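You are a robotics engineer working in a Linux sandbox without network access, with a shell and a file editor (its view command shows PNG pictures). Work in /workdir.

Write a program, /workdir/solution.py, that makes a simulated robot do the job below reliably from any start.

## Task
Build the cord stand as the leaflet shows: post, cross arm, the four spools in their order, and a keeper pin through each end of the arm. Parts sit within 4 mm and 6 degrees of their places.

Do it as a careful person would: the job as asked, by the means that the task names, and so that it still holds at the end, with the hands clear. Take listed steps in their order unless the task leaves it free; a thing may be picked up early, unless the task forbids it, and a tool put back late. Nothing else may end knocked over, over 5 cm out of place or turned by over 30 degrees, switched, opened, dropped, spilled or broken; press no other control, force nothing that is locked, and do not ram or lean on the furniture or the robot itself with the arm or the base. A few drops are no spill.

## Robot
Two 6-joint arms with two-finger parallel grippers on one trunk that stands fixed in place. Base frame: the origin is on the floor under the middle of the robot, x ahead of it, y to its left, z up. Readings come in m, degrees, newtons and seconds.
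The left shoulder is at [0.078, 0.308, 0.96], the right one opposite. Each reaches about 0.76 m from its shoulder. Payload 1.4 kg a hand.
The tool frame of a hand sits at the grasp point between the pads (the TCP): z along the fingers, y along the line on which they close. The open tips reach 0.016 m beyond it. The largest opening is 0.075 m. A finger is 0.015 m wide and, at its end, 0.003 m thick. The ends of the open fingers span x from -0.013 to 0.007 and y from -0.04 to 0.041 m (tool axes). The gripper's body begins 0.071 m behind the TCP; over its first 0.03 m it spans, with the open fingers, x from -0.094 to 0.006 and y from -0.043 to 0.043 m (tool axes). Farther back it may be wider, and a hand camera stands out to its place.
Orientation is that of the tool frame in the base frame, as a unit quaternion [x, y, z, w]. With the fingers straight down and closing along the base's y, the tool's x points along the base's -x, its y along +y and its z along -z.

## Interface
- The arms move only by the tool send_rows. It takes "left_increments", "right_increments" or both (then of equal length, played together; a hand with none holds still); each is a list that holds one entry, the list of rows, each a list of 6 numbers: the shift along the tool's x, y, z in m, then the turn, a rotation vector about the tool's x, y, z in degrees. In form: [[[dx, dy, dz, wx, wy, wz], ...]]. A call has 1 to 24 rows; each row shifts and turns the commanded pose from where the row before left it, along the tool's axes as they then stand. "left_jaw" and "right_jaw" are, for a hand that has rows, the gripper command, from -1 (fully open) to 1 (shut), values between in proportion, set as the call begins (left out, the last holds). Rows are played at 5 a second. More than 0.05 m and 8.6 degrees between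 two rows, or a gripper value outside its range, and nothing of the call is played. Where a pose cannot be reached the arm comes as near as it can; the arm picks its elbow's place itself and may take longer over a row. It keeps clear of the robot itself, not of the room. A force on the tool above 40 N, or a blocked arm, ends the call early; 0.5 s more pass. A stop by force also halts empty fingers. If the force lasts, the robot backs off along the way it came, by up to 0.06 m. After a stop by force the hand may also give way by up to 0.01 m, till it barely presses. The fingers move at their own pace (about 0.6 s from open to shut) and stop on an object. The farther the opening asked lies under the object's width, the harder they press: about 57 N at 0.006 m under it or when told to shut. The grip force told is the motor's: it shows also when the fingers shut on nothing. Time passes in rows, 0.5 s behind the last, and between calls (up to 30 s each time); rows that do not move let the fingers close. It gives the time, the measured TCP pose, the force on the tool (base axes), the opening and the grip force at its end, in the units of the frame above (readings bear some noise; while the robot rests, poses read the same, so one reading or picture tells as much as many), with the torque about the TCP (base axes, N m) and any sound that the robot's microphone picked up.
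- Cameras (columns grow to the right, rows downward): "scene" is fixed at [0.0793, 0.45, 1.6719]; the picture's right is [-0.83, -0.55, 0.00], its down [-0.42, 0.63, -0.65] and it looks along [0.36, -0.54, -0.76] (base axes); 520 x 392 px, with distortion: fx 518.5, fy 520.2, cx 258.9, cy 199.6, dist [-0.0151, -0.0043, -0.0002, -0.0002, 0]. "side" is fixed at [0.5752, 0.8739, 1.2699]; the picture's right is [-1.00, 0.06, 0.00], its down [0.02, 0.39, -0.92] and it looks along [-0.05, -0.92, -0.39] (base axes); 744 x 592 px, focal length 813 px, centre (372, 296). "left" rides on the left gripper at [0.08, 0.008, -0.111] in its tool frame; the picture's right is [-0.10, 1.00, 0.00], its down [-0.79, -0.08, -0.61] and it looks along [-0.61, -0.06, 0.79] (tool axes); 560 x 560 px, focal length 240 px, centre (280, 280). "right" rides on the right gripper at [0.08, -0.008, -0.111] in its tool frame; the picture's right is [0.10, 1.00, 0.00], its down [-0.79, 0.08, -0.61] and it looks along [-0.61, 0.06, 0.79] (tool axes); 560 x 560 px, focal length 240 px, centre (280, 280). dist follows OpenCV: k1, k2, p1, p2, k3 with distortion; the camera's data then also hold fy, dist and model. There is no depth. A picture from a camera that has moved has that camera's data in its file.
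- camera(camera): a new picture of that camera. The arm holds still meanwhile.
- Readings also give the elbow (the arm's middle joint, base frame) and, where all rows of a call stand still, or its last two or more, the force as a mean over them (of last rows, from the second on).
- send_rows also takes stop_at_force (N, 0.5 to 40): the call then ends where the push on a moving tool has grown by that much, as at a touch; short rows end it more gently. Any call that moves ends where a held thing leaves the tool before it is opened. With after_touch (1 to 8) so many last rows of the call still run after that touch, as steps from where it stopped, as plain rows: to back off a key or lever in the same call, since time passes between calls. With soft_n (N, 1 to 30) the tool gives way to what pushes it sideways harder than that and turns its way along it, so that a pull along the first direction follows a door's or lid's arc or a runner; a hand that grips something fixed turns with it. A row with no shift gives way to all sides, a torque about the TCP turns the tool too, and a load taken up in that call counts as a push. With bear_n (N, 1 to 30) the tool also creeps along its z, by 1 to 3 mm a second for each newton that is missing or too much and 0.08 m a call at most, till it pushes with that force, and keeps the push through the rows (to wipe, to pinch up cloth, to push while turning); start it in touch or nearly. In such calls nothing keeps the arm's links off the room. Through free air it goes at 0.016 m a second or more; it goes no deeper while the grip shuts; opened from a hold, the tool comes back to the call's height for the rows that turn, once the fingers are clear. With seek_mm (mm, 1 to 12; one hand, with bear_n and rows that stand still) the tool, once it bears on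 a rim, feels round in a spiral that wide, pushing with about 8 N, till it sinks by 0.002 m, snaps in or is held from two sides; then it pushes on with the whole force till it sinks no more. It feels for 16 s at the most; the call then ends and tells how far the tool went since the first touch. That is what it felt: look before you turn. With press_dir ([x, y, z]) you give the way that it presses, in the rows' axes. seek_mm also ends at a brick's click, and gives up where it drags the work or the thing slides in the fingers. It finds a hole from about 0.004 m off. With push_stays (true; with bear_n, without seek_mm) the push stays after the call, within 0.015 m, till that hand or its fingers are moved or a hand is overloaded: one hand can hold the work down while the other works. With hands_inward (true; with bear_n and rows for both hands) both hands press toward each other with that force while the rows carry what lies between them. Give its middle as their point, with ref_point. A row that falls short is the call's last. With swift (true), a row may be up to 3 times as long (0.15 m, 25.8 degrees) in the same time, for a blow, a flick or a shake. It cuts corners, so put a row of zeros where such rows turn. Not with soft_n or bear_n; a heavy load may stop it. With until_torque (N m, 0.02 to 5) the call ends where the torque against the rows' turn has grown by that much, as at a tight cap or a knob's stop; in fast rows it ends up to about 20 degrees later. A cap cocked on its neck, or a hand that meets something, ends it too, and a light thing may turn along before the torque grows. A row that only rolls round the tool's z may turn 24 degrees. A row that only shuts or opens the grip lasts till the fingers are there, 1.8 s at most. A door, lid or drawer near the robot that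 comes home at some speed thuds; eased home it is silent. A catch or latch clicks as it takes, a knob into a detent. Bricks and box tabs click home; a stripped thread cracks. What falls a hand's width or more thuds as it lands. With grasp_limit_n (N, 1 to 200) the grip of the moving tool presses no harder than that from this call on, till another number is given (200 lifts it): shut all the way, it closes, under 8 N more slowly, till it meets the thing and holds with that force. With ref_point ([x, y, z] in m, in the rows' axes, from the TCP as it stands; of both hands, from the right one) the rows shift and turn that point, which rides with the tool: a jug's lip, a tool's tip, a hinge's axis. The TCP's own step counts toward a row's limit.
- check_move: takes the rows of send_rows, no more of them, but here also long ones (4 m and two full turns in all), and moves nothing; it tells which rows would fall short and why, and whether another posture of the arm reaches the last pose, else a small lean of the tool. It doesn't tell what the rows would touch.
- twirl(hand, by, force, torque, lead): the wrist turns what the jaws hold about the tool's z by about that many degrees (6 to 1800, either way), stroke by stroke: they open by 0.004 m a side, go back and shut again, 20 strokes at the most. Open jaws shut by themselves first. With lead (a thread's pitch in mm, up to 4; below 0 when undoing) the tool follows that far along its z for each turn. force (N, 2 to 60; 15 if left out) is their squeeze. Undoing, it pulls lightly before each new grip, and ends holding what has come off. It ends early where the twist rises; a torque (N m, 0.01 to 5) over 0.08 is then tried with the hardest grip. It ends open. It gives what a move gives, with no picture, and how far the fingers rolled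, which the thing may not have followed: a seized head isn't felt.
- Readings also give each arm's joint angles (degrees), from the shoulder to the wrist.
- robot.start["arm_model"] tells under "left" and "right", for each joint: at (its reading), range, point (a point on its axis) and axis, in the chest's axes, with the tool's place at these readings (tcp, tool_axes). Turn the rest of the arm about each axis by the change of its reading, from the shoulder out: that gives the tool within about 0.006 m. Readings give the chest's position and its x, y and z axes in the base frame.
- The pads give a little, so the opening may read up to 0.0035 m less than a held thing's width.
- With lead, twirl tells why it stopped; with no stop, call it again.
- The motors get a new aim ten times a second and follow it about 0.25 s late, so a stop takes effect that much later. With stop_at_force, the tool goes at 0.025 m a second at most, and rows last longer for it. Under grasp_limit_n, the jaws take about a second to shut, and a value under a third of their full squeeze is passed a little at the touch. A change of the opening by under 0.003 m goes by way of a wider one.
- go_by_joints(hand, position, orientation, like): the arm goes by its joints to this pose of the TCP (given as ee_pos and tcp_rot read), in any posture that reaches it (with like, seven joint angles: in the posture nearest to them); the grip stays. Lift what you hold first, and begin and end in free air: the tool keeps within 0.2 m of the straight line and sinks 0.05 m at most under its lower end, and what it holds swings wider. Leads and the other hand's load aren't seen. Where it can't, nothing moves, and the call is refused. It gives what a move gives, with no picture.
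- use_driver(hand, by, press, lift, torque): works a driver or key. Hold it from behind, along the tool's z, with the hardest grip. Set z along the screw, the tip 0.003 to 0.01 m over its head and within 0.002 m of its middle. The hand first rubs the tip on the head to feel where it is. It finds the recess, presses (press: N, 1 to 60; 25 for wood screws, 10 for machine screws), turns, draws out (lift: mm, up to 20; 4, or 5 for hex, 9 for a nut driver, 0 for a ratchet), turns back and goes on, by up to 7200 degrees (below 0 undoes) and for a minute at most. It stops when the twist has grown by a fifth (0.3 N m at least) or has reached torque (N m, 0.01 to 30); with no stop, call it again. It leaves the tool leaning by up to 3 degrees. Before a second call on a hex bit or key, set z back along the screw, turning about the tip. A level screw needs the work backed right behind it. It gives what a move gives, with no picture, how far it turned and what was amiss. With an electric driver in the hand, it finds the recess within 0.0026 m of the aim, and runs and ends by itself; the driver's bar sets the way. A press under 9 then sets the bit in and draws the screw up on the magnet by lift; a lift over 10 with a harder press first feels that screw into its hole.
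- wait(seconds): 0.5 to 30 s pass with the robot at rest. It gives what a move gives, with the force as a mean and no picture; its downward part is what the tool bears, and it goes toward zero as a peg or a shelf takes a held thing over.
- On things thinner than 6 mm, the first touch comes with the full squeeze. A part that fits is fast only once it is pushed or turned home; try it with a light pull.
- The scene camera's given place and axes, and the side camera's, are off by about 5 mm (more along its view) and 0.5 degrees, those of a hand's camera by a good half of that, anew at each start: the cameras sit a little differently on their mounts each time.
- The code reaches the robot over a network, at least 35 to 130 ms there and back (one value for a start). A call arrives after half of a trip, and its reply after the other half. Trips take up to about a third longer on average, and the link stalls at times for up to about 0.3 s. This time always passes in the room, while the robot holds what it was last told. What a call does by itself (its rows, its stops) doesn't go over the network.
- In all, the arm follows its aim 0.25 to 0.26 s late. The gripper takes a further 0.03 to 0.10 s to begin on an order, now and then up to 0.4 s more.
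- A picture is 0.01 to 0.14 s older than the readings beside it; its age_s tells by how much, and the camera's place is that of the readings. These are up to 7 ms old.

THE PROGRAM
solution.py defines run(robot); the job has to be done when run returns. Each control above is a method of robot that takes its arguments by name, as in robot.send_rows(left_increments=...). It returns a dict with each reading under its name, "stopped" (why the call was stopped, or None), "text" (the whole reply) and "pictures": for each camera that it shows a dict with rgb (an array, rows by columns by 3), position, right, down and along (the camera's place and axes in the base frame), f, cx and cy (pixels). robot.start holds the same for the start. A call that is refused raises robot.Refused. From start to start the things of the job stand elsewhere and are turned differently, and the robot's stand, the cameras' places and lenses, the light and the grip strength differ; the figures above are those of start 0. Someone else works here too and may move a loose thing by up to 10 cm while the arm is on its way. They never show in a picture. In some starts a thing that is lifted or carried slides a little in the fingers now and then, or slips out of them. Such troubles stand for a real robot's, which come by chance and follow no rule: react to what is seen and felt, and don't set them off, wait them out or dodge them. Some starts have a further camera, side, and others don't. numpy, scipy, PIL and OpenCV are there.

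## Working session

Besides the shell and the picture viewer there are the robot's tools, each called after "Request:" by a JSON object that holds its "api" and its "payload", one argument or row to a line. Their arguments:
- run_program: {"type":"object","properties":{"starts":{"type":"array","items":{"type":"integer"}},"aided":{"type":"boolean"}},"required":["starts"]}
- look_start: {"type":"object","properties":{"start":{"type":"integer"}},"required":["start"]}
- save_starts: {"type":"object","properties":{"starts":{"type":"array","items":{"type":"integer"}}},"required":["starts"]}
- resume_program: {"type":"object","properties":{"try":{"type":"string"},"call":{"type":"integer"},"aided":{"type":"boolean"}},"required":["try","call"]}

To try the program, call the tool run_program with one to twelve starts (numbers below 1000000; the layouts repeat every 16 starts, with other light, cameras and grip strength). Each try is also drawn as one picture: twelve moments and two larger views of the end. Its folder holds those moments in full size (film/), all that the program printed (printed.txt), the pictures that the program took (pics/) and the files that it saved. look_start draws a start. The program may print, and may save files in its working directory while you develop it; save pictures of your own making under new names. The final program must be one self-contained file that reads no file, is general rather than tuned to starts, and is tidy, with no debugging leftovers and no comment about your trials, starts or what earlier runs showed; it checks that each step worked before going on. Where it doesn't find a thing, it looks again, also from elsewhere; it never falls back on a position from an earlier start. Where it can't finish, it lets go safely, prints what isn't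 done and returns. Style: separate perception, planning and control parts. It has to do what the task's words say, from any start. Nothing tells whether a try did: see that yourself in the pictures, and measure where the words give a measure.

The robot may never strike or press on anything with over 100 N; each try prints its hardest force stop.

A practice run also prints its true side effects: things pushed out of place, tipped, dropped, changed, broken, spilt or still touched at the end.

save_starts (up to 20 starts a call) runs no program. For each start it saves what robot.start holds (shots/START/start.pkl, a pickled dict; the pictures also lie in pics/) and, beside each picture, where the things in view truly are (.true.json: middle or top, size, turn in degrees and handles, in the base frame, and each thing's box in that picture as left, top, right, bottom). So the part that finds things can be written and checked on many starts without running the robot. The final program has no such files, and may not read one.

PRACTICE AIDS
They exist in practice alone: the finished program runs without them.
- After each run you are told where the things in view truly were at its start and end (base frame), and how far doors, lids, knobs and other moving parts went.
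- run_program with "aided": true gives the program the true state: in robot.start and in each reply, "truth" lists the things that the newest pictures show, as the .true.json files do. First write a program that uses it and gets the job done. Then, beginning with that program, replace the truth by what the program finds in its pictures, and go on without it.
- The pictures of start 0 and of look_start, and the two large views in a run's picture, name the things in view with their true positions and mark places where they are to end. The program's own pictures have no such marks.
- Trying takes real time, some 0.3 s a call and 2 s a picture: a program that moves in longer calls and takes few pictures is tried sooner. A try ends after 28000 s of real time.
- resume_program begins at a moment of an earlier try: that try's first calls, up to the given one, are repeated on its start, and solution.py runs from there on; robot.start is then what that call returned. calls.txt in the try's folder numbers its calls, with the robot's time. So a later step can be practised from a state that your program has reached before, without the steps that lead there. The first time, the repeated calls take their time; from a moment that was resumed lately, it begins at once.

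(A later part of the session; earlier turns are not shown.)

```bash
cd /workdir; cat src/a_math.py src/b_shapes.py src/c_colour.py
```

```text
"""Builds the cord stand: post, cross arm, four spools and two keeper pins.

The file has four parts. Geometry holds the arms' kinematics and the parts' shapes. Perception
fits those shapes to pictures and learns from each picture where the hand truly is. Planning
chooses grasps, resting places and paths. Control drives the soft joints and runs the steps.
"""

import contextlib
import copy
import itertools

import cv2
import numpy as np
from scipy.linalg import block_diag
from scipy.spatial import ConvexHull
from scipy.spatial.transform import Rotation

MM = 1e-3
DEG = np.pi / 180
EX, EY, EZ = np.eye(3)
ORIGIN = np.zeros(3)
POSE_UNITS = np.repeat([MM, DEG], 3)
SIDES = {"left": 1, "right": -1}


class Trouble(Exception):
    """A step did not work; it may be tried again after a new look."""


class Blocked(Trouble):
    """An arm met something and was stopped."""


class Changed(Trouble):
    """Things no longer stand as they did when the step was planned."""


# ============================================================================
# GEOMETRY
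# ============================================================================
# Poses are 4 x 4 matrices. Most helpers also take stacks of them.

def unit(v):
    v = np.asarray(v, float)
    return v / (np.linalg.norm(v, axis=-1, keepdims=True) + 1e-12)


def norm(v):
    return np.linalg.norm(v, axis=-1)


def rot(vector):
    """Rotation matrix of a rotation vector."""
    return Rotation.from_rotvec(vector).as_matrix()


def spin(axis, angle):
    """Rotation matrix about the coordinate axis 0, 1 or 2."""
    angle = np.asarray(angle, float)
    i, j = (axis + 1) % 3, (axis + 2) % 3
    R = np.zeros(angle.shape + (3, 3))
    R[..., axis, axis] = 1
    R[..., i, i] = R[..., j, j] = np.cos(angle)
    R[..., j, i] = np.sin(angle)
    R[..., i, j] = -R[..., j, i]
    return R


def pose(R=np.eye(3), p=ORIGIN):
    R, p = np.asarray(R, float), np.asarray(p, float)
    T = np.zeros(np.broadcast_shapes(R.shape[:-2], p.shape[:-1]) + (4, 4))
    T[..., :3, :3], T[..., :3, 3], T[..., 3, 3] = R, p, 1
    return T


def shift(x=0.0, y=0.0, z=0.0):
    return pose(p=(x, y, z))


def turn(axis, degrees):
    return pose(spin(axis, np.asarray(degrees) * DEG))


def inv(T):
    R = np.swapaxes(T[..., :3, :3], -1, -2)
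    return pose(R, -(R @ T[..., :3, 3:])[..., 0])


def apply(T, points):
    """One point or a list of points, carried by a pose."""
    points = np.asarray(points, float)
    if points.ndim == 1:
        return T[..., :3, :3] @ points + T[..., :3, 3]
    return points @ np.swapaxes(T[..., :3, :3], -1, -2) + T[..., None, :3, 3]


def moved(T, offset):
    """The pose T carried along an offset that is given in the outer frame."""
    return pose(T[..., :3, :3], T[..., :3, 3] + offset)


def nudge(T, x):
    """The pose T shifted by x[:3] and turned by x[3:], both in its own axes."""
    return T @ pose(rot(x[..., 3:]), x[..., :3])


def gap(A, B):
    """The x with nudge(A, x) == B."""
    D = inv(A) @ B
    return np.concatenate([D[..., :3, 3], Rotation.from_matrix(D[..., :3, :3]).as_rotvec()], -1)


def line(A, B, step=8 * MM):
    """Poses from A to B, both included, at most a step or three degrees apart."""
    x = gap(A, B)
    count = int(max(norm(x[:3]) / step, norm(x[3:]) / (3 * DEG))) + 2
    return nudge(A, np.linspace(0, 1, count)[:, None] * x)


def spread(*sigmas):
    """Covariance of a pose from three sigmas in mm and three in degrees, in its own axes."""
    return np.diag((np.array(sigmas, float) * POSE_UNITS) ** 2)


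def adjoint(T):
    """Takes a small motion of the frame T, given in its own axes, into the outer frame's."""
    R = T[:3, :3]
    return np.block([[R, np.cross(T[:3, 3], R.T).T], [np.zeros((3, 3)), R]])


# ----------------------------------------------------------------------------
# Arm kinematics
# ----------------------------------------------------------------------------

REAL_JOINTS = [0, 1, 3, 4, 5, 6]


class Chain:
    """One arm: a swivel, three parallel pitch joints, a wrist yaw and a roll."""

    def __init__(self, start, side):
        model = start["arm_model"][side]
        chest = np.array(start["chest position"], float)
        at = np.array(model["at"])[REAL_JOINTS] * DEG
        point = np.array(model["point"])[REAL_JOINTS] + chest
        axis = np.array(model["axis"])[REAL_JOINTS]
        self.limits = np.array(model["range"])[REAL_JOINTS] * DEG
        self.base = np.r_[point[0, :2], point[1, 2]]
        self.sign = np.ones(6)
        self.sign[0] = np.sign(axis[0, 2])
        plane = spin(2, self.sign[0] * at[0])
        local = (point - self.base) @ plane
        self.shoulder = local[1, 0]
        self.upper = norm(local[2] - local[1])
        fore = local[3] - local[2]
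        self.fore = norm(fore)
        self.elbow_offset = np.arctan2(fore[0], fore[2]) - at[1] - at[2]
        link = plane @ spin(1, at[1:4].sum())
        self.wrist = (point[4] - point[3]) @ link[:, 2]
        self.sign[4] = np.sign(axis[4] @ link[:, 0])
        tool = np.array(model["tool_axes"]).T
        self.sign[5] = np.sign(axis[5] @ tool[:, 2])
        self.tcp = (np.array(model["tcp"]) + chest - point[3] - self.wrist * link[:, 2]) @ tool

    def frames(self, q):
        """Poses of the upper arm, the forearm, the wrist link and the tool; z runs along each."""
        swivel = spin(2, self.sign[0] * q[..., 0])
        upper = pose(swivel @ spin(1, q[..., 1]), self.base + self.shoulder * swivel[..., 0])
        fore = upper @ pose(spin(1, q[..., 2] + self.elbow_offset), self.upper * EZ)
        wrist = fore @ pose(spin(1, q[..., 3] - self.elbow_offset), self.fore * EZ)
        hand = spin(0, self.sign[4] * (q[..., 4] - np.pi / 2)) @ spin(2, self.sign[5] * q[..., 5])
        return upper, fore, wrist, wrist @ pose(hand, self.wrist * EZ + hand @ self.tcp)

    def fk(self, q):
        return self.frames(q)[3]

    def jacobian(self, q, point=ORIGIN):
        """Per joint: the shift of a point, given in the tool frame, and the tool's turn (base axes)."""
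        upper, fore, wrist, tool = self.frames(q)
        centre = apply(wrist, self.wrist * EZ)
        pivots = np.array([self.base, upper[:3, 3], fore[:3, 3], wrist[:3, 3], centre, centre])
        axes = np.array([EZ, upper[:3, 1], upper[:3, 1], upper[:3, 1], wrist[:3, 0], tool[:3, 2]])
        axes *= self.sign[:, None]
        return np.vstack([np.cross(axes, apply(tool, point) - pivots).T, axes.T])

    def ik(self, T):
        """Elbow-up joint angles for a tool pose, limits not checked; NaN beyond reach."""
        R = T[..., :3, :3]
        centre = T[..., :3, 3] - R @ self.tcp - self.base
        swivel = np.arctan2(centre[..., 1], centre[..., 0])
        R = spin(2, -swivel) @ R
        pitch = np.arctan2(R[..., 0, 2], R[..., 2, 2]) % (2 * np.pi)
        dx = norm(centre[..., :2]) - self.shoulder - self.wrist * np.sin(pitch)
        dz = centre[..., 2] - self.wrist * np.cos(pitch)
        c = (dx * dx + dz * dz - self.upper ** 2 - self.fore ** 2) / (2 * self.upper * self.fore)
        bend = np.arccos(np.where(np.abs(c) < 1, c, np.nan))
        lean = np.arctan2(dx, dz) - np.arctan2(self.fore * np.sin(bend), self.upper + self.fore * c)
        elbow = bend - self.elbow_offset
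        yaw = -np.arcsin(np.clip(R[..., 1, 2], -1, 1))
        rest = spin(0, -yaw) @ spin(1, -pitch) @ R
        return np.stack([self.sign[0] * swivel, lean, elbow, pitch - lean - elbow,
                         np.pi / 2 + self.sign[4] * yaw,
                         self.sign[5] * np.arctan2(rest[..., 1, 0], rest[..., 0, 0])], -1)

    def margin(self, q):
        """Angle left to the nearest joint limit, stretched elbow or wrist singularity."""
        left = np.minimum(q - self.limits[:, 0], self.limits[:, 1] - q).min(-1)
        left = np.minimum(left, (q[..., 2] + self.elbow_offset - 15 * DEG) / 2)
        return np.nan_to_num(np.minimum(left, 72 * DEG - np.abs(q[..., 4] - np.pi / 2)), nan=-1.0)

    def weight_torque(self, q):
        """Torque of the arm's own weight about each joint, for links of about a kilogram."""
        upper, fore, wrist, tool = self.frames(q)
        hand = self.jacobian(q, -0.6 * self.tcp)[2] * -1.0
        out = spin(2, self.sign[0] * q[0])[:, 0]
        reach = np.array([upper[:3, 3], fore[:3, 3], wrist[:3, 3]]) @ out
        hand[1] += (reach[1] - reach[0]) / 2 + (reach[1] + reach[2]) / 2 - reach[0]
        hand[2] += (reach[2] - reach[1]) / 2
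        return 9.81 * hand


# ----------------------------------------------------------------------------
# Shapes: what things look like and what room they take
# ----------------------------------------------------------------------------

(ANY, TABLE, BOARD, WOOD, PLATE, STEEL, HOLE, YELLOW, HAND,
 RED, BLACK, BLUE, GREEN, RED_CORD, BLACK_CORD, BLUE_CORD, GREEN_CORD) = range(17)
CORD = RED_CORD - RED


class Solid:
    """A convex solid, normals . x <= offsets, of one material."""

    def __init__(self, corners, stuff):
        self.hull = ConvexHull(corners)
        planes = np.unique(self.hull.equations.round(7), axis=0)
        self.normals, self.offsets = planes[:, :3], -planes[:, 3]
        self.low, self.high = corners.min(0), corners.max(0)
        self.centre = (self.low + self.high) / 2
        self.radius = norm(corners - self.centre).max()
        self.stuff = stuff

    def entry(self, origin, rays):
        """How far each unit ray from the origin runs before it enters; inf for a miss."""
        rate = rays @ self.normals.T
        rate[np.abs(rate) < 1e-9] = 1e-9
        t = (self.offsets - self.normals @ origin) / rate
        near = np.where(rate < 0, t, -np.inf).max(1)
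        far = np.where(rate < 0, np.inf, t).min(1)
        return np.where((near < far) & (near > 0), near, np.inf)

    def distance(self, points):
        """A lower bound of the distance to each point, negative inside."""
        return (points @ self.normals.T - self.offsets).max(1)

    def scatter(self, area_each, random):
        """Points strewn evenly over the surface, and their normals."""
        triangles = self.hull.points[self.hull.simplices]
        areas = np.cumsum(norm(np.cross(triangles[:, 1] - triangles[:, 0], triangles[:, 2] - triangles[:, 0]))) / 2
        face = np.searchsorted(areas, np.arange(area_each / 2, areas[-1], area_each))
        shares = random.dirichlet(np.ones(3), len(face))
        return np.einsum("ij,ijk->ik", shares, triangles[face]), self.hull.equations[face, :3]


def outline(hx, hy, r=0.0):
    """Corners of a rounded rectangle, counter-clockwise."""
    n = 12 if r >= min(hx, hy) - 1e-9 else (4 if r > 0 else 0)
    corners = np.array([(sx * (hx - r) + r * np.cos(a), sy * (hy - r) + r * np.sin(a))
                        for k, (sx, sy) in enumerate(((1, 1), (-1, 1), (-1, -1), (1, -1)))
                        for a in (k + np.linspace(0, 1, n + 1)) * np.pi / 2])
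    return corners[norm(corners - np.roll(corners, 1, 0)) > 1e-9]


def at_height(ring, z):
    return np.c_[ring, np.full(len(ring), z)]


class Shape:
    """The solids of one rigid thing, with samples of its edges and its skin. Builders take mm."""

    def __init__(self, spacing):
        self.spacing = spacing
        self.solids = []
        self._edges = []

    def _edge(self, a, b, face1, face2, out, stuff, kind):
        n = max(1, round(norm(b - a) / self.spacing))
        for t in (np.arange(n) + 0.5) / n:
            self._edges.append(np.r_[(a + t * (b - a)) * MM, unit(b - a), face1, face2, out,
                                     norm(b - a) / n * MM, stuff, kind])

    def loft(self, low, high, stuff, rims=(0, 1), sharp_top=False, dark_side=False, edges=True):
        """The solid between two rings. A sharp top rim shows even where both its faces do."""
        every = 3 if len(low) >= 48 else 1
        self.solids.append(Solid(np.vstack([low[::every], high[::every]]) * MM, stuff))
        if not edges:
            return
        up = unit(np.cross(low[1] - low[0], low[2] - low[1]))
        sides = unit(np.cross(np.roll(low, -1, 0) - low, high - low))
        for i, side in enumerate(sides):
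            j = (i + 1) % len(low)
            if 0 in rims:
                self._edge(low[i], low[j], side, -up, side - up, HOLE if dark_side else stuff, 0)
            if 1 in rims:
                self._edge(high[i], high[j], side, up, side + up, stuff, sharp_top)
            if not sharp_top:
                self._edge(low[i], high[i], sides[i - 1], side, sides[i - 1] + side, stuff, 0)

    def prism(self, centre, hx, hy, z0, z1, stuff, r=0.0, taper=1.0, axes=np.eye(3), **more):
        ring = outline(hx, hy, r)
        self.loft(at_height(ring, z0) @ axes.T + centre, at_height(ring * taper, z1) @ axes.T + centre,
                  stuff, **more)

    def cylinder(self, centre, radius, z0, z1, stuff, **more):
        self.prism(centre, radius, radius, z0, z1, stuff, r=radius, **more)

    def mark(self, points, normals, stuff):
        """A closed outline on a surface, such as the mouth of a hole."""
        normals = np.broadcast_to(normals, points.shape)
        for normal, a, b in zip(normals, points, np.roll(points, -1, 0)):
            self._edge(a, b, normal, normal, unit((a + b) / 2 - points.mean(0)), stuff, 2)

    def flat_mark(self, centre, half, r, normal, stuff):
        self.mark(at_height(outline(half, half, r)[::2 if r else 1], 0) + centre, normal, stuff)

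    def done(self, grain=None):
        """Finish the shape; with a grain (mm), also sample its skin that finely."""
        s = np.array(self._edges).reshape(-1, 18)
        self.points, self.tangents, self.face1, self.face2, self.out = (s[:, i:i + 3] for i in range(0, 15, 3))
        self.lengths, self.stuff = s[:, 15], s[:, 16].astype(int)
        self.sharp, self.marked = s[:, 17] > 0, s[:, 17] > 1
        self.corners = np.vstack([solid.hull.points for solid in self.solids])
        self.low, self.high = self.corners.min(0), self.corners.max(0)
        self.centre = (self.low + self.high) / 2
        self.radius = norm(self.corners - self.centre).max()
        if grain:
            self._sample_skin(grain * MM)
        return self

    def _sample_skin(self, grain):
        random, area_each, rows = np.random.default_rng(0), grain ** 2 / 16, []
        for solid in self.solids:
            points, normals = solid.scatter(area_each, random)
            bare = self.distance(points + 0.2 * MM * normals) > 0
            rows.append(np.c_[points, normals, np.full(len(points), solid.stuff)][bare])
        rows = np.vstack(rows)
        cells = np.c_[np.floor(rows[:, :3] / grain), np.round(rows[:, 3:])]
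        _, first, cell, count = np.unique(cells, axis=0, return_index=True, return_inverse=True, return_counts=True)
        mean = np.stack([np.bincount(cell.ravel(), column) for column in rows.T], 1) / count[:, None]
        self.skin, self.skin_normals = mean[:, :3], unit(mean[:, 3:6])
        self.skin_stuff, self.skin_area = rows[first, 6].astype(int), count * area_each
        extra = np.vstack([self.points, self.skin])
        thinned = np.unique(np.floor(extra / grain), axis=0, return_index=True)[1]
        self.probes = np.vstack([np.unique(self.corners.round(6), axis=0), extra[thinned]])

    def distance(self, points, limit=0.05, floor_ease=1.0):
        """A lower bound of each point's distance, up to a limit. Floors count so many times as far."""
        least = np.full(len(points), limit)
        near = np.flatnonzero(((points > self.low - limit) & (points < self.high + limit)).all(1))
        points = points[near]
        for solid in self.solids if len(near) else ():
            boxed = norm(np.maximum(np.maximum(solid.low - points, points - solid.high), 0))
            some = np.flatnonzero(boxed < least[near])
            if len(some):
                exact = solid.distance(points[some])
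                exact = np.where(boxed[some] > 0, np.maximum(exact, boxed[some]), exact)
                exact *= floor_ease if solid.stuff in (TABLE, BOARD, PLATE) else 1
                least[near[some]] = np.minimum(least[near[some]], exact)
        return least


ALONG_X = np.column_stack([EY, EZ, EX])
AGAINST_X = np.column_stack([EZ, EY, -EX])
AGAINST_Z = np.diag([1.0, -1.0, -1.0])

# Measures of the kit in mm. The board's frame lies on its top, the foot's under its plate.
BOARD_HALF, BOARD_THICK, BOARD_TO_WALL = (120, 340), 9, 660
FOOT_ON_BOARD, HOLDER_ON_BOARD = (-40, 0, 0), (-75, -150, 0)
PLATE_TOP, FOOT_TOP = 8, 36
POST_HALF, POST_SHOULDER, POST_TOP = 11, 104, 124
HUB_HALF, HUB_TOP, ROD_HEIGHT, ROD_RADIUS, ROD_END, PIN_HOLE = 17, 38, 27.5, 6, 124, 111
SPOOL_HALF, FLANGE_RADIUS, CORD_RADIUS = 20, 24, 22
HEAD_HALF, HEAD_RADIUS, SHAFT_RADIUS, PIN_TIP = 7.5, 6.4, 1.85, 30.5


def table_shape():
    shape = Shape(10)
    shape.prism(np.array([150, 0, 0]), 500, 900, -40, -BOARD_THICK, TABLE, edges=False)
    return shape.done()


def wall_shape():
    """The wall at the table's right end."""
    shape = Shape(10)
    shape.prism((-BOARD_TO_WALL - 200) * EY, 1000, 200, -700, 1000, ANY, edges=False)
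    return shape.done()


def board_shape():
    """The work board with its cradle strips, its pin block and the post's holder."""
    shape = Shape(4)
    shape.prism(ORIGIN, *BOARD_HALF, -BOARD_THICK, 0, BOARD, rims=(1,), sharp_top=True)
    for x, y, side in itertools.product((-60.1, 50.2), (190.3, 275.3), (-14.55, 14.55)):
        shape.prism(np.array([x + side, y, 0]), 2.85, 21.9, 0, 3, WOOD)
    shape.prism(np.array([-75.1, -252.7, 0]), 13, 44.5, 0, 24, WOOD)
    for y in (-225.2, -280.2):
        shape.flat_mark([-75.1, y, 24], 2.9, 2.9, EZ, HOLE)
    shape.prism(np.array(HOLDER_ON_BOARD), 22, 22, 0, 16, WOOD, r=3)
    return shape.done()


def foot_shape():
    shape = Shape(3)
    shape.prism(ORIGIN, 59.7, 84.6, 0, PLATE_TOP - 0.4, PLATE, dark_side=True)
    shape.prism(ORIGIN, 30, 30, PLATE_TOP - 0.4, FOOT_TOP + 0.3, WOOD, r=3.7)
    shape.flat_mark([0, 0, FOOT_TOP + 0.3], 11.15, 0, EZ, HOLE)
    for x, y in itertools.product((-21.05, 21.05), repeat=2):
        shape.flat_mark([x, y, FOOT_TOP], 3.9, 3.9, EZ, STEEL)
    return shape.done(10)


def post_shape():
    """The frame lies in the middle of the lower end."""
    shape = Shape(2)
    shape.prism(ORIGIN, POST_HALF, POST_HALF, 0, POST_SHOULDER + 0.3, WOOD, r=1.2)
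    shape.prism(ORIGIN, 7, 7, POST_SHOULDER + 0.3, POST_TOP - 3, WOOD)
    shape.prism(ORIGIN, 7, 7, POST_TOP - 3, POST_TOP, WOOD, taper=0.76)
    return shape.done(7)


def arm_shape():
    """The frame lies in the mouth of the hub's socket, with x along the rod."""
    shape = Shape(2)
    shape.prism(ORIGIN, HUB_HALF - 0.2, HUB_HALF - 0.3, 0, HUB_TOP + 0.5, WOOD)
    shape.flat_mark(ORIGIN, 7.3, 0, -EZ, HOLE)
    centre = ROD_HEIGHT * EZ
    around = np.arange(16) * np.pi / 8
    x, y = 2.25 * np.cos(around), 2.25 * np.sin(around)
    z = np.sqrt(ROD_RADIUS ** 2 - y * y)
    for end, axes in ((1, ALONG_X), (-1, AGAINST_X)):
        shape.cylinder(centre, ROD_RADIUS, 0, ROD_END - 4.8, STEEL, axes=axes)
        shape.cylinder(centre, ROD_RADIUS, ROD_END - 4.8, ROD_END, STEEL, axes=axes, taper=0.59)
        for up in (1, -1):
            shape.mark(np.c_[x + end * PIN_HOLE, y, up * z] + centre, unit(np.c_[0 * x, y, up * z]), HOLE)
    return shape.done(7)


def spool_shape(colour):
    """The frame lies in the middle, with z along the bore."""
    shape = Shape(2.5)
    shape.cylinder(ORIGIN, CORD_RADIUS, 3 - SPOOL_HALF, SPOOL_HALF - 3, colour + CORD)
    for end, axes in ((1, np.eye(3)), (-1, AGAINST_Z)):
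        shape.cylinder(ORIGIN, FLANGE_RADIUS, SPOOL_HALF - 3, SPOOL_HALF, colour, axes=axes)
        shape.flat_mark([0, 0, end * SPOOL_HALF], 7.1, 7.1, end * EZ, HOLE)
    return shape.done(8)


def pin_shape():
    """The frame lies in the middle of the head, and the shaft runs along -z."""
    shape = Shape(1.5)
    shape.cylinder(ORIGIN, HEAD_RADIUS, 1 - HEAD_HALF, HEAD_HALF - 1, YELLOW)
    for axes in (np.eye(3), AGAINST_Z):
        shape.cylinder(ORIGIN, HEAD_RADIUS, HEAD_HALF - 1, HEAD_HALF, YELLOW, axes=axes, taper=0.84)
    shape.cylinder(ORIGIN, SHAFT_RADIUS, HEAD_HALF, PIN_TIP - 3.8, STEEL, axes=AGAINST_Z)
    shape.cylinder(ORIGIN, SHAFT_RADIUS, PIN_TIP - 3.8, PIN_TIP, STEEL, axes=AGAINST_Z, taper=0.42)
    return shape.done(3.5)


# Cross-sections of a finger in the tool frame: z, back x, front x, thickness.
FINGER = ((-70, -62, 16.7, 15.7), (-53.5, -49.9, 9.5, 20.7), (-13.1, -26.3, 7.1, 6.7), (14.6, -6.3, 6.0, 2.6))


def finger_shape(side, sections=FINGER):
    """The frame is the tool's, shifted along y into the pad's face."""
    shape = Shape(2)
    rings = [np.array([(front, thick * (side > 0), z), (back, thick * (side > 0), z),
                       (back, -thick * (side < 0), z), (front, -thick * (side < 0), z)])
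             for z, back, front, thick in sections]
    for k in range(len(rings) - 1):
        shape.loft(rings[k], rings[k + 1], HAND, rims=(1,) * (k == len(rings) - 2))
    return shape.done(7)


def block_shape(*boxes, berth=0, more=()):
    """A piece of the robot: boxes (x from, to, half y, z from, to), grown by a berth, and more solids."""
    shape = Shape(10)
    shape.solids += more
    for x0, x1, hy, z0, z1 in boxes:
        shape.prism((x0 + x1) / 2 * EX, (x1 - x0) / 2 + berth, hy + berth, z0 - berth, z1 + berth, HAND, edges=False)
    return shape.done(None if berth else 22)


PALM_BOXES = ((-94, 16, 48, -101, -67), (-78, -10, 34, -200, -101))
MOUNTS = {"left": pose(rot(np.array([-28.42, -31.32, 91.75]) * DEG), (0.080, 0.008, -0.1117)),
          "right": pose(rot(np.array([-30.6, -27.7, 81.1]) * DEG), (0.080, -0.008, -0.1117))}
CAMERA_STALK = (-10, 76, 8, -135, -112)
CAMERA_CASE = np.array(list(itertools.product((-10, 10), (-10, 10), (-21, 0)))) * MM
LINK_BOXES = ((-40, 40, 45, -40, 300), (-50, 50, 40, -30, 285), (-70, 40, 40, -30, 105))
FINGER_SHAPES = {side: finger_shape(side) for side in (1, -1)}
PALM = block_shape(*PALM_BOXES)
CAMERA = block_shape(CAMERA_STALK, more=[Solid(np.vstack([apply(T, CAMERA_CASE) for T in MOUNTS.values()]), HAND)])
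LINKS = [block_shape(box) for box in LINK_BOXES]
# The room that one arm leaves around the links and the hand of the other.
BERTHS = [block_shape(box, berth=28) for box in LINK_BOXES]
BERTHS.append(block_shape(*PALM_BOXES, CAMERA_STALK, (66, 98, 20, -132, -100), (-35, 0, 30, -67, -5), berth=22))


# ============================================================================
# PERCEPTION
# ============================================================================
# A pixel's tone is its log brightness, its log red over green and its log blue over green.
# Per material: the usual tone, its spread, and the correlation of the last two.

TONES = {
    TABLE: ((5.17, 0.07, -0.24), (0.24, 0.025, 0.035), -0.3),
    BOARD: ((4.84, -0.22, 0.13), (0.24, 0.035, 0.035), -0.5),
    WOOD: ((4.83, 0.19, -0.37), (0.38, 0.056, 0.077), -0.8),
    PLATE: ((4.45, -0.04, 0.00), (0.25, 0.027, 0.030), -0.2),
    STEEL: ((4.95, -0.03, -0.04), (0.35, 0.036, 0.053), -0.7),
    HOLE: ((3.30, 0.10, -0.10), (0.45, 0.300, 0.300), 0.0),
    YELLOW: ((4.87, 0.14, -1.02), (0.30, 0.050, 0.210), -0.6),
    HAND: ((4.00, -0.01, -0.06), (0.50, 0.055, 0.075), -0.6),
    RED: ((4.11, 1.08, -0.12), (0.30, 0.120, 0.060), -0.3),
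    BLACK: ((3.80, -0.01, -0.03), (0.31, 0.042, 0.058), -0.6),
    BLUE: ((4.28, -0.48, 0.61), (0.32, 0.085, 0.080), -0.7),
    GREEN: ((4.12, -0.76, -0.64), (0.30, 0.110, 0.090), 0.4),
    RED_CORD: ((5.00, 0.45, -0.07), (0.30, 0.110, 0.032), -0.4),
    BLACK_CORD: ((4.78, -0.02, -0.04), (0.38, 0.025, 0.033), -0.3),
    BLUE_CORD: ((5.06, -0.22, 0.29), (0.30, 0.050, 0.055), -0.6),
    GREEN_CORD: ((5.00, -0.36, -0.30), (0.28, 0.070, 0.060), 0.7),
}


def usual_tone(stuff):
    return np.array(TONES[stuff][0], np.float32)


def colour_odds(tones, stuff, shaded=False):
    """Log odds that pixels show this material and not just anything; in shade, colours may be darker."""
    if stuff == ANY:
        return np.zeros(tones.shape[:-1], np.float32)
    _, sigmas, rho = TONES[stuff]
    light, red, blue = np.moveaxis((tones - usual_tone(stuff)) / np.float32(sigmas), -1, 0)
    if shaded and norm(usual_tone(stuff)[1:]) > 0.2:
        light = np.maximum(light, 0.45 * light)
    off = light ** 2 + red ** 2 + (blue - rho * red) ** 2 / (1 - rho ** 2)
    peak = float(0.05 / np.prod(sigmas) / np.sqrt(1 - rho ** 2))
    return np.log(peak * (1 + off / 4) ** -3.5 + 0.03)
```

```bash
cd /workdir; cat src/d_fit.py src/e_world.py
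```

```text
# ----------------------------------------------------------------------------
# Fitting shapes to pictures
# ----------------------------------------------------------------------------

class Node:
    """A rigid frame placed relative to a parent, with the covariance of that placement."""

    def __init__(self, T, parent=None, shape=None, cov=None):
        self.T, self.parent, self.shape, self.cov = T, parent, shape, cov

    def world(self):
        return self.T if self.parent is None else self.parent.world() @ self.T

    def chain(self):
        return [self] + ([] if self.parent is None else self.parent.chain())

    def hang_on(self, parent):
        """Change the parent and stay in place."""
        T = self.world()
        self.parent, self.T = parent, T if parent is None else inv(parent.world()) @ T


def cast(things, origin, rays):
    """Distance, material and index of the thing that each unit ray meets first."""
    depth = np.full(len(rays), np.inf)
    stuff = np.full(len(rays), ANY)
    owner = np.full(len(rays), -1)
    for index, thing in enumerate(things):
        T = thing.world()
        eye = apply(inv(T), origin)
        to = apply(T, thing.shape.centre) - origin
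        near = np.flatnonzero(to @ to - (rays @ to) ** 2 < thing.shape.radius ** 2)
        local = rays[near] @ T[:3, :3]
        for solid in thing.shape.solids if len(near) else ():
            to = solid.centre - eye
            some = np.flatnonzero(to @ to - (local @ to) ** 2 < solid.radius ** 2)
            if len(some):
                t = solid.entry(eye, local[some])
                nearer = t < depth[near[some]]
                hit = near[some[nearer]]
                depth[hit], stuff[hit], owner[hit] = t[nearer], solid.stuff, index
    return depth, stuff, owner


def sample(image, pixels):
    """Bilinear samples of an image at a 2-d array of pixels."""
    pixels = pixels.astype(np.float32)
    return cv2.remap(image, pixels[..., 0], pixels[..., 1], cv2.INTER_LINEAR, borderMode=cv2.BORDER_REPLICATE)


class View:
    """A picture, the node that carries its camera, and the robot's pieces as they then stood."""

    COARSE = 3

    def __init__(self, picture, eye, robot):
        self.eye, self.robot = eye, robot
        self.f = picture["f"]
        self.centre = np.array([picture["cx"], picture["cy"]]) - 0.5
        rgb = picture["rgb"].astype(np.float32)
        if "dist" in picture:
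            lens = np.array([[self.f, 0, self.centre[0]], [0, picture["fy"], self.centre[1]], [0, 0, 1]])
            square = lens.copy()
            square[1, 1] = self.f
            maps = cv2.initUndistortRectifyMap(lens, np.array(picture["dist"], float), None, square,
                                               rgb.shape[1::-1], cv2.CV_32FC1)
            rgb = cv2.remap(rgb, *maps, cv2.INTER_LINEAR, borderMode=cv2.BORDER_REPLICATE)
        self.rgb = rgb
        self.size = np.array(rgb.shape[1::-1])
        log = np.log(cv2.GaussianBlur(rgb, (0, 0), 0.6) + 10)
        self.tones = np.dstack([log.mean(2), log[..., 0] - log[..., 1], log[..., 2] - log[..., 1]])

    def project(self, points):
        """Pixels and depths of world points."""
        T = self.eye.world()
        local = (points - T[:3, 3]) @ T[:3, :3]
        return self.centre + self.f * local[..., :2] / np.maximum(local[..., 2:], 1e-3), local[..., 2]

    def rays(self, pixels):
        """The camera's place and the unit rays through pixels, in the world."""
        T = self.eye.world()
        flat = (pixels - self.centre) / self.f
        return T[:3, 3], unit(np.concatenate([flat, np.ones_like(flat[..., :1])], -1) @ T[:3, :3].T)

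    def inside(self, pixels, border=3):
        return ((pixels >= border) & (pixels <= self.size - 1 - border)).all(-1)

    def expect(self, things):
        """Per pixel: how far off the nearest of these things and of the robot is, and its material."""
        step = self.COARSE
        grid = np.dstack(np.meshgrid(*[np.arange(step // 2, n + step, step) for n in self.size]))
        depth, stuff, _ = cast(things + self.robot, *self.rays(grid.reshape(-1, 2)))
        return [a.reshape(grid.shape[:2]).repeat(step, 0).repeat(step, 1)[:self.size[1], :self.size[0]]
                for a in (depth, stuff)]

    def balance(self, stuff):
        """Take the light's colour and strength out, by where the table and the board are expected."""
        casts, counts = [], []
        for known in (TABLE, BOARD):
            tones = self.tones[::4, ::4][stuff[::4, ::4] == known]
            own, other = (norm((tones - usual_tone(k))[:, 1:]) for k in (known, TABLE + BOARD - known))
            tones = tones[(own < other) & (own < 0.33)]
            if len(tones) > 30:
                casts.append(np.median(tones, 0) - usual_tone(known))
                counts.append(min(len(tones), 600))
        if casts:
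            self.tones -= np.average(casts, 0, counts).astype(np.float32)


class Edges:
    """The edge samples of one thing that a view should show, and where it does show them."""

    def __init__(self, view, thing, scene):
        self.view, self.thing = view, thing
        shape, T = thing.shape, thing.world()
        origin = view.eye.world()[:3, 3]
        sight = unit(apply(inv(T), origin) - shape.points)
        facing1, facing2 = (sight * shape.face1).sum(1), (sight * shape.face2).sum(1)
        keep = ((facing1 > 0) != (facing2 > 0)) | (shape.sharp & (facing1 > 0) & (facing2 > 0))
        keep &= ~shape.marked | (facing1 > 0.25)
        index = np.flatnonzero(keep)
        pixels, depth = view.project(apply(T, shape.points[index]))
        seen = view.inside(pixels) & (depth > 0.03)
        index, pixels = index[seen], pixels[seen]
        points = shape.points[index]
        along = view.project(apply(T, points + 1e-4 * shape.tangents[index]))[0] - pixels
        outward = view.project(apply(T, points + 1e-4 * shape.out[index]))[0] - pixels
        span = norm(along) * shape.lengths[index] / 1e-4
        normals = unit(along[:, ::-1] * [1, -1])
        normals *= np.where((normals * outward).sum(1) < 0, -1, 1)[:, None]
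        rays = view.rays(np.vstack([pixels, pixels - 1.2 * normals, pixels + 2.5 * normals]))[1]
        reach, stuff, owner = (a.reshape(3, -1) for a in cast(scene + view.robot, origin, rays))
        distance = norm(apply(T, points) - origin)
        own, marked = shape.stuff[index], shape.marked[index]
        good = (reach[0] > distance - 1.5 * MM) & (marked | (stuff[2] != own))
        good &= marked | (reach[2] > distance - 4 * MM) & (reach[1] > distance - 20 * MM)
        good &= ~marked | (owner[2] == owner[0]) | (reach[2] > distance)
        self.index, self.points, self.normals = index[good], points[good], normals[good]
        self.inner, self.outer = own[good], stuff[2][good]
        self.weights = np.minimum(span[good], 8) / 8
        self.found = pixels[good]
        self.trust = np.zeros(len(self.index))

    def residuals(self):
        pixels = self.view.project(apply(self.thing.world(), self.points))[0]
        return ((self.found - pixels) * self.normals).sum(1)

    def jacobian(self, free):
        """Motion of the samples across their edges, in pixels per nudge of each free node."""
        eye = self.view.eye.world()
        points = apply(self.thing.world(), self.points)
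        local = apply(inv(eye), points)
        z = local[:, 2:]
        pull = np.c_[self.normals, -(self.normals * local[:, :2]).sum(1, keepdims=True) / z]
        pull = (self.view.f / z * pull) @ eye[:3, :3].T
        J = np.zeros((len(points), 6 * len(free)))
        for i, node in enumerate(free):
            sign = (node in self.thing.chain()) - (node in self.view.eye.chain())
            if sign:
                T = node.world()
                J[:, 6 * i:6 * i + 3] = sign * pull @ T[:3, :3]
                J[:, 6 * i + 3:6 * i + 6] = sign * np.cross(points - T[:3, 3], pull) @ T[:3, :3]
        return J

    def search(self, sigmas):
        """Look across each edge, about as far as its place is uncertain, for the colour step."""
        if not len(self.points):
            return
        view, rows = self.view, np.arange(len(self.points))
        pixels = view.project(apply(self.thing.world(), self.points))[0]
        reach = int(np.clip(2.5 * np.percentile(sigmas, 90), 3, 24)) + 3
        steps = np.arange(-2 * reach, 2 * reach + 1) / 2
        lines = pixels[:, None] + steps[:, None] * self.normals[:, None]
        side = self.normals[:, None, ::-1] * [1, -1]
        colour = (sample(view.rgb, lines - side) + sample(view.rgb, lines) + sample(view.rgb, lines + side)) / 3
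        slope = np.zeros(colour.shape[:2])
        slope[:, 2:-2] = norm(colour[:, 4:] - colour[:, :-4] + colour[:, 3:-1] - colour[:, 1:-3])
        contrast = slope / (colour.mean(2) + 40)
        tones, match = sample(view.tones, lines), np.zeros_like(slope)
        for stuff in np.union1d(self.inner, self.outer):
            sign = (self.inner == stuff).astype(int) - (self.outer == stuff)
            some = np.flatnonzero(sign)
            match[some] += sign[some, None] * colour_odds(tones[some], stuff, shaded=True)
        dark = (self.inner == HOLE) | (self.inner == HAND)
        match[dark] = 8 * (tones[dark, :, :1].mean(1) - tones[dark, :, 0])
        match = np.tanh(match / 3)
        step = np.zeros_like(slope)
        step[:, 5:-5] = (match[:, :-10] + match[:, 2:-8] - match[:, 8:-2] - match[:, 10:]) / 4
        peak = np.zeros(slope.shape, bool)
        peak[:, 5:-5] = (slope[:, 5:-5] >= slope[:, 4:-6]) & (slope[:, 5:-5] > slope[:, 6:-4])
        plain = ((self.inner == STEEL) | (self.outer == STEEL))[:, None]
        merit = np.clip(np.where(plain, 0.4 + 0.6 * step, 0.05 + step), 0, 1) * np.clip(contrast / 0.3, 0, 1)
        score = peak * merit * np.exp(-0.5 * (steps / (1.0 + 1.5 * sigmas[:, None])) ** 2)
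        best = np.clip(score.argmax(1), 1, len(steps) - 2)
        before, at, after = slope[rows, best - 1], slope[rows, best], slope[rows, best + 1]
        offset = steps[best] + np.clip(0.25 * (after - before) / (2 * at - before - after + 1e-6), -0.25, 0.25)
        self.found = pixels + offset[:, None] * self.normals
        self.trust = np.where(score[rows, best] > 0.01, merit[rows, best], 0) * view.inside(self.found, 1)

    def tally(self):
        """The length of outline that was found in its place, and that which should have been."""
        found = (np.abs(self.residuals()) < 1.0) & (self.trust > 0.2)
        faint = np.isin(self.inner, (BLACK, HOLE)) & np.isin(self.outer, (ANY, BLACK, HAND, PLATE))
        faint |= (self.inner == STEEL) & np.isin(self.outer, (HAND, PLATE, BLACK, BLACK_CORD))
        return 8 * self.weights @ found, 8 * self.weights @ np.where(faint & ~found, 0.3, 1)


def support(sets, *things):
    """Share of the things' expected outline that was found in its place, and its length in pixels."""
    found, total = np.sum([(0, 1e-9)] + [edges.tally() for edges in sets if edges.thing in things], 0)
    return found / total, total


EDGE_NOISE = 0.6


def fit(views, things, scene, free, rounds=5, head_start=None):
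    """Move the free nodes until the things' outlines meet the views; the nodes' covariances are priors.

    head_start is a better guess for the first node, with its covariance. Returns the edges as
    last matched, and the covariance of each free node after the fit.
    """
    means = [node.T.copy() for node in free]
    prior = block_diag(*[np.linalg.inv(node.cov) for node in free])
    doubt = block_diag(*[node.cov for node in free])
    if head_start is not None:
        free[0].T = head_start[0]
        doubt[:6, :6] = np.linalg.inv(prior[:6, :6] + np.linalg.inv(head_start[1]))
    sets, information = [], prior
    for _ in range(rounds):
        sets = [Edges(view, thing, scene) for view in views for thing in things]
        J = np.vstack([edges.jacobian(free) for edges in sets])
        sigmas = np.sqrt(((J @ doubt) * J).sum(1))
        for edges, part in zip(sets, np.split(sigmas, np.cumsum([len(e.points) for e in sets])[:-1])):
            edges.search(part)
        weights = np.concatenate([edges.weights * edges.trust for edges in sets]) / EDGE_NOISE ** 2
        for scale in (1.0, 0.5, 0.25, 0.12):
            residuals = np.concatenate([edges.residuals() for edges in sets])
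            w = weights / (1 + (residuals / (0.5 + scale * sigmas)) ** 2) ** 2
            information = prior + J.T @ (J * w[:, None])
            back = np.concatenate([gap(node.T, mean) for node, mean in zip(free, means)])
            x = np.linalg.solve(information, J.T @ (w * residuals) + prior @ back)
            for node, part in zip(free, x.reshape(-1, 6)):
                node.T = nudge(node.T, part)
        doubt = 0.2 * doubt + np.linalg.inv(information)
    after = np.linalg.inv(information)
    return sets, [after[6 * i:6 * i + 6, 6 * i:6 * i + 6] for i in range(len(free))]


def climb(score, mean, cov, rounds=6, count=200):
    """Random search that narrows down on the best-scoring vector; returns it and its score."""
    random, best = np.random.default_rng(1), mean
    for _ in range(rounds):
        trials = np.vstack([best, random.multivariate_normal(mean, cov, count, method="eigh")])
        scores = score(trials)
        elite = trials[np.argsort(-scores)[:count // 10]]
        best, mean, cov = elite[0], elite.mean(0), 0.15 * cov + np.cov(elite.T)
    return best, scores.max()


# ----------------------------------------------------------------------------
# What is known: the robot's own body, and the things on the table
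# ----------------------------------------------------------------------------

class Calibration:
    """A Kalman filter for the difference between an arm's motors and its true joints and tool."""

    BASE, TIP, OFFSET, SAG, PLAY, LOCAL = (slice(k, k + 6) for k in range(0, 36, 6))
    LOCAL_SIGMA = np.array([0.06, 0.06, 0.08, 0.14, 0.12, 0.12]) * DEG

    def __init__(self, chain):
        self.chain = chain
        self.x = np.zeros(36)
        self.x[self.PLAY] = -0.12 * DEG
        self.P = block_diag(spread(12, 12, 12, 0.4, 0.5, 0.5), spread(0.7, 0.7, 0.7, 0.3, 0.3, 0.3),
                            np.diag((np.array([1.0, 1.0, 1.0, 3.0, 3.0, 2.5]) * DEG) ** 2),
                            np.diag((np.array([0.01, 0.1, 0.15, 0.7, 0.8, 0.5]) * DEG) ** 2),
                            np.eye(6) * (0.1 * DEG) ** 2, np.diag(self.LOCAL_SIGMA ** 2))

    def bend(self, torque, slack):
        """True joint angles less motor angles."""
        x = self.x
        return x[self.OFFSET] + x[self.SAG] * torque + x[self.PLAY] * slack + x[self.LOCAL]

    def base(self):
        return nudge(pose(p=self.chain.base), self.x[self.BASE]) @ pose(p=-self.chain.base)

    def frames(self, q):
        """True poses of the links and the tool at true joint angles."""
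        base = self.base()
        *links, tool = (base @ T for T in self.chain.frames(q))
        return [*links, nudge(tool, self.x[self.TIP])]

    def fk(self, q):
        return self.frames(q)[3]

    def ik(self, T):
        return self.chain.ik(inv(self.base()) @ T @ inv(nudge(np.eye(4), self.x[self.TIP])))

    def margin(self, q):
        return np.minimum(self.chain.margin(q), self.chain.margin(q - self.x[self.OFFSET]))

    def sensitivity(self, q, torque, slack):
        """The tool's motion, in its own axes, per unit of each unknown."""
        tool = self.chain.fk(q)
        joints = block_diag(tool[:3, :3].T, tool[:3, :3].T) @ self.chain.jacobian(q)
        return np.hstack([adjoint(inv(tool) @ pose(p=self.chain.base)), np.eye(6),
                          joints, joints * torque, joints * slack, joints])

    def travel(self, angle):
        """What was learned only for the last posture fades as the joints move away from it."""
        keep = np.ones(36)
        keep[self.LOCAL] = np.exp(-angle / (25 * DEG))
        self.x *= keep
        self.P *= np.outer(keep, keep)
        self.P[self.LOCAL, self.LOCAL] += np.diag((1 - keep[self.LOCAL] ** 2) * self.LOCAL_SIGMA ** 2)

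    def absorb(self, H, before, after, change):
        """Take in a fit that moved the tool by change and shrank its covariance from before to after."""
        gain = self.P @ H.T @ np.linalg.inv(before)
        self.x += gain @ change
        self.P -= gain @ (before - after) @ gain.T


class Body:
    """One arm as it truly stands: joints, tool, fingers, camera and what it holds."""

    READING_NOISE = spread(0.15, 0.15, 0.15, 0.04, 0.04, 0.04)
    GEAR_PLAY = 0.15 * DEG

    def __init__(self, start, side):
        self.side = side
        self.chain = Chain(start, side)
        self.model = Calibration(self.chain)
        self.mount, self.mount_cov = MOUNTS[side], spread(2, 2, 3.5, 0.25, 0.25, 0.25)
        self.mount_pictures, self.held = 0, None
        self.motors, self.slack = None, np.zeros(6)
        self.read(start)

    def read(self, reply):
        """Take in a reading; the TCP's place refines the rounded joint angles."""
        motors = np.array(reply[self.side + "_joint angles"])[REAL_JOINTS] * DEG
        J = self.chain.jacobian(motors)[:3]
        miss = np.array(reply[self.side + "_ee_pos"]) - self.chain.fk(motors)[:3, 3]
        motors += J.T @ np.linalg.solve(J @ J.T + 0.12 ** 2 * np.eye(3), miss)
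        if self.motors is not None:
            change = motors - self.motors
            self.slack = np.clip(self.slack + change * (np.abs(change) > 0.11 * DEG) / self.GEAR_PLAY, -1, 1)
            self.model.travel(np.maximum(np.abs(change) - 0.11 * DEG, 0).sum())
        self.motors, self.opening = motors, reply[self.side + "_grip_width"]
        self.force = np.array(reply[self.side + "_wrist_force"])
        self.place()

    def load_torque(self, q):
        """Torque of the held part's weight about each joint."""
        if self.held is None:
            return np.zeros(6)
        return -9.81 * self.held.kind.mass * self.chain.jacobian(q, apply(self.held.T, self.held.shape.centre))[2]

    def torque(self, q):
        return self.chain.weight_torque(q) + self.load_torque(q)

    def place(self):
        """Make new nodes for the present posture; earlier views keep the old ones."""
        torque = self.torque(self.motors)
        self.q = self.motors + self.model.bend(torque, self.slack)
        self.H = self.model.sensitivity(self.q, torque, self.slack)
        *links, tool = self.model.frames(self.q)
        self.tool = Node(tool, cov=self.H @ self.model.P @ self.H.T + self.READING_NOISE)
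        self.eye = Node(self.mount, self.tool, cov=self.mount_cov)
        self.fingers = [Node(shift(y=k * self.opening / 2), self.tool, FINGER_SHAPES[k]) for k in (1, -1)]
        self.links = [Node(T, None, shape) for T, shape in zip(links, LINKS)]
        self.palm, self.camera = Node(np.eye(4), self.tool, PALM), Node(np.eye(4), self.tool, CAMERA)
        if self.held is not None:
            self.held.parent = self.tool

    def pieces(self):
        return self.fingers + self.links + [self.palm, self.camera]

    def berth(self, q):
        """The room that the other arm must leave to this one in a posture."""
        return [Node(T, None, shape) for T, shape in zip(self.model.frames(q), BERTHS)]


class Rest:
    """A way in which a part can lie, and the patch by which it then shows from above."""

    def __init__(self, R, anchor, sway, height, length, width, stuffs):
        self.T = pose(R) @ pose(p=-np.array(anchor) * MM)
        self.sway = np.array(sway) * DEG
        self.height, self.length, self.width, self.stuffs = height * MM, length * MM, width * MM, stuffs


class Kind:
    """A sort of part: its shape, mass, the turns that leave it the same, and the ways it lies.

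    The first few of these ways are steady enough to leave the part in on purpose.
    """

    def __init__(self, name, shape, mass, twins, rests, steady=2):
        self.name, self.shape, self.mass, self.twins = name, shape, mass, twins
        self.rests, self.steady = rests, steady
        self.round = len(twins) > 4


class Part(Node):
    """A part of the kit. It is lost (place unknown), loose, held or built into the seat it was brought to."""

    def __init__(self, name, kind):
        super().__init__(np.eye(4), None, kind.shape, None)
        self.name, self.kind, self.state = name, kind, "lost"
        self.seat = None

    def centre(self):
        return apply(self.world(), self.shape.centre)


ON_SIDE = spin(1, np.pi / 2)
AROUND = turn(2, np.arange(0, 360, 10))


def post_kind():
    return Kind("post", post_shape(), 0.04, turn(2, [0, 90, 180, 270]),
                [Rest(ON_SIDE, (0, 0, 62), (4, 4), 14, 100, 16, [WOOD]),
                 Rest(np.eye(3), (0, 0, 62), (0.3, 0.3), 62, 16, 16, [WOOD])])


def arm_kind():
    rests = [Rest(spin(0, roll * DEG), (0, 0, ROD_HEIGHT), (4, 12), height, 236, 8, [STEEL, WOOD])
             for roll, height in ((0, 26), (90, 17), (180, 11))]
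    return Kind("arm", arm_shape(), 0.12, turn(2, [0, 180]), rests)


def spool_kind(colour):
    stuffs = [colour, colour + CORD]
    return Kind("spool", spool_shape(colour), 0.04, np.vstack([AROUND, AROUND @ turn(0, 180)]),
                [Rest(ON_SIDE, ORIGIN, (9, 0.1), 24, 34, 34, stuffs),
                 Rest(np.eye(3), ORIGIN, (5, 5), 20, 34, 34, stuffs)])


def pin_kind():
    return Kind("pin", pin_shape(), 0.005, AROUND,
                [Rest(ON_SIDE, ORIGIN, (5, 0.1), 6.4, 9, 9, [YELLOW]),
                 Rest(np.eye(3), ORIGIN, (1, 1), PIN_TIP, 9, 9, [YELLOW]),
                 Rest(spin(0, np.pi), ORIGIN, (1, 1), HEAD_HALF, 9, 9, [YELLOW])], steady=1)


class World:
    """The things on the table. The board's pose, once found, anchors the world frame."""

    CELL = 2 * MM
    AREA = np.array([[-0.28, -0.64], [0.36, 0.64]])

    def __init__(self):
        self.board = Node(np.eye(4), None, board_shape())
        self.table = Node(np.eye(4), self.board, table_shape())
        self.wall = Node(np.eye(4), self.board, wall_shape())
        self.foot = Node(pose(p=np.array(FOOT_ON_BOARD) * MM), self.board, foot_shape(),
                         spread(2, 2, 0.05, 0.02, 0.02, 1))
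        self.post, self.arm = Part("post", post_kind()), Part("cross arm", arm_kind())
        self.spools = [Part(name + " spool", spool_kind(colour)) for name, colour
                       in (("red", RED), ("black", BLACK), ("blue", BLUE), ("green", GREEN))]
        pin = pin_kind()
        self.pins = [Part("keeper pin", pin), Part("keeper pin", pin)]
        self.parts = [self.post, self.arm, *self.spools, *self.pins]
        self.leaflet = None
        self.cells = np.dstack(np.meshgrid(*[np.arange(a, b, self.CELL) for a, b in self.AREA.T], indexing="ij"))
        self.chart()

    def chart(self):
        """Map the height and material of whatever a part can lie on, in the board's frame."""
        far, T = 50.0, self.board.world()
        rays = unit(at_height(self.cells.reshape(-1, 2), -far)) @ T[:3, :3].T
        depth, stuff, _ = cast(self.furniture(), apply(T, far * EZ), rays)
        self.heights = (far + depth * (rays @ T[:3, 2])).reshape(self.cells.shape[:2])
        self.stuffs = stuff.reshape(self.cells.shape[:2])

    def ground(self, points):
        """Height of the surface under world points."""
        T = self.board.T
        index = np.round((((points - T[:3, 3]) @ T[:3, :2]) - self.AREA[0]) / self.CELL).astype(int)
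        index = np.clip(index, 0, np.array(self.heights.shape) - 1)
        return T[2, 3] + self.heights[index[..., 0], index[..., 1]]

    def set_down(self, T, shape):
        """The poses T, raised or lowered until the shape just touches the surface."""
        points = apply(T, shape.probes)
        return moved(T, (self.ground(points) - points[..., 2]).max(-1)[..., None] * EZ)

    def furniture(self):
        return [self.table, self.board, self.foot]

    def with_state(self, *states):
        return [part for part in self.parts if part.state in states]

    def things(self, *but):
        """Everything whose place is known."""
        return [thing for thing in self.furniture() + self.with_state("loose", "held", "built") if thing not in but]

    def sockets(self, part):
        """Poses in which the board holds such a part upright."""
        places = {"post": [HOLDER_ON_BOARD], "pin": [(-75.1, y, PIN_TIP + 1) for y in (-225.2, -280.2)]}
        return [self.board.T @ pose(p=np.array(p) * MM) for p in places.get(part.kind.name, ())]
```

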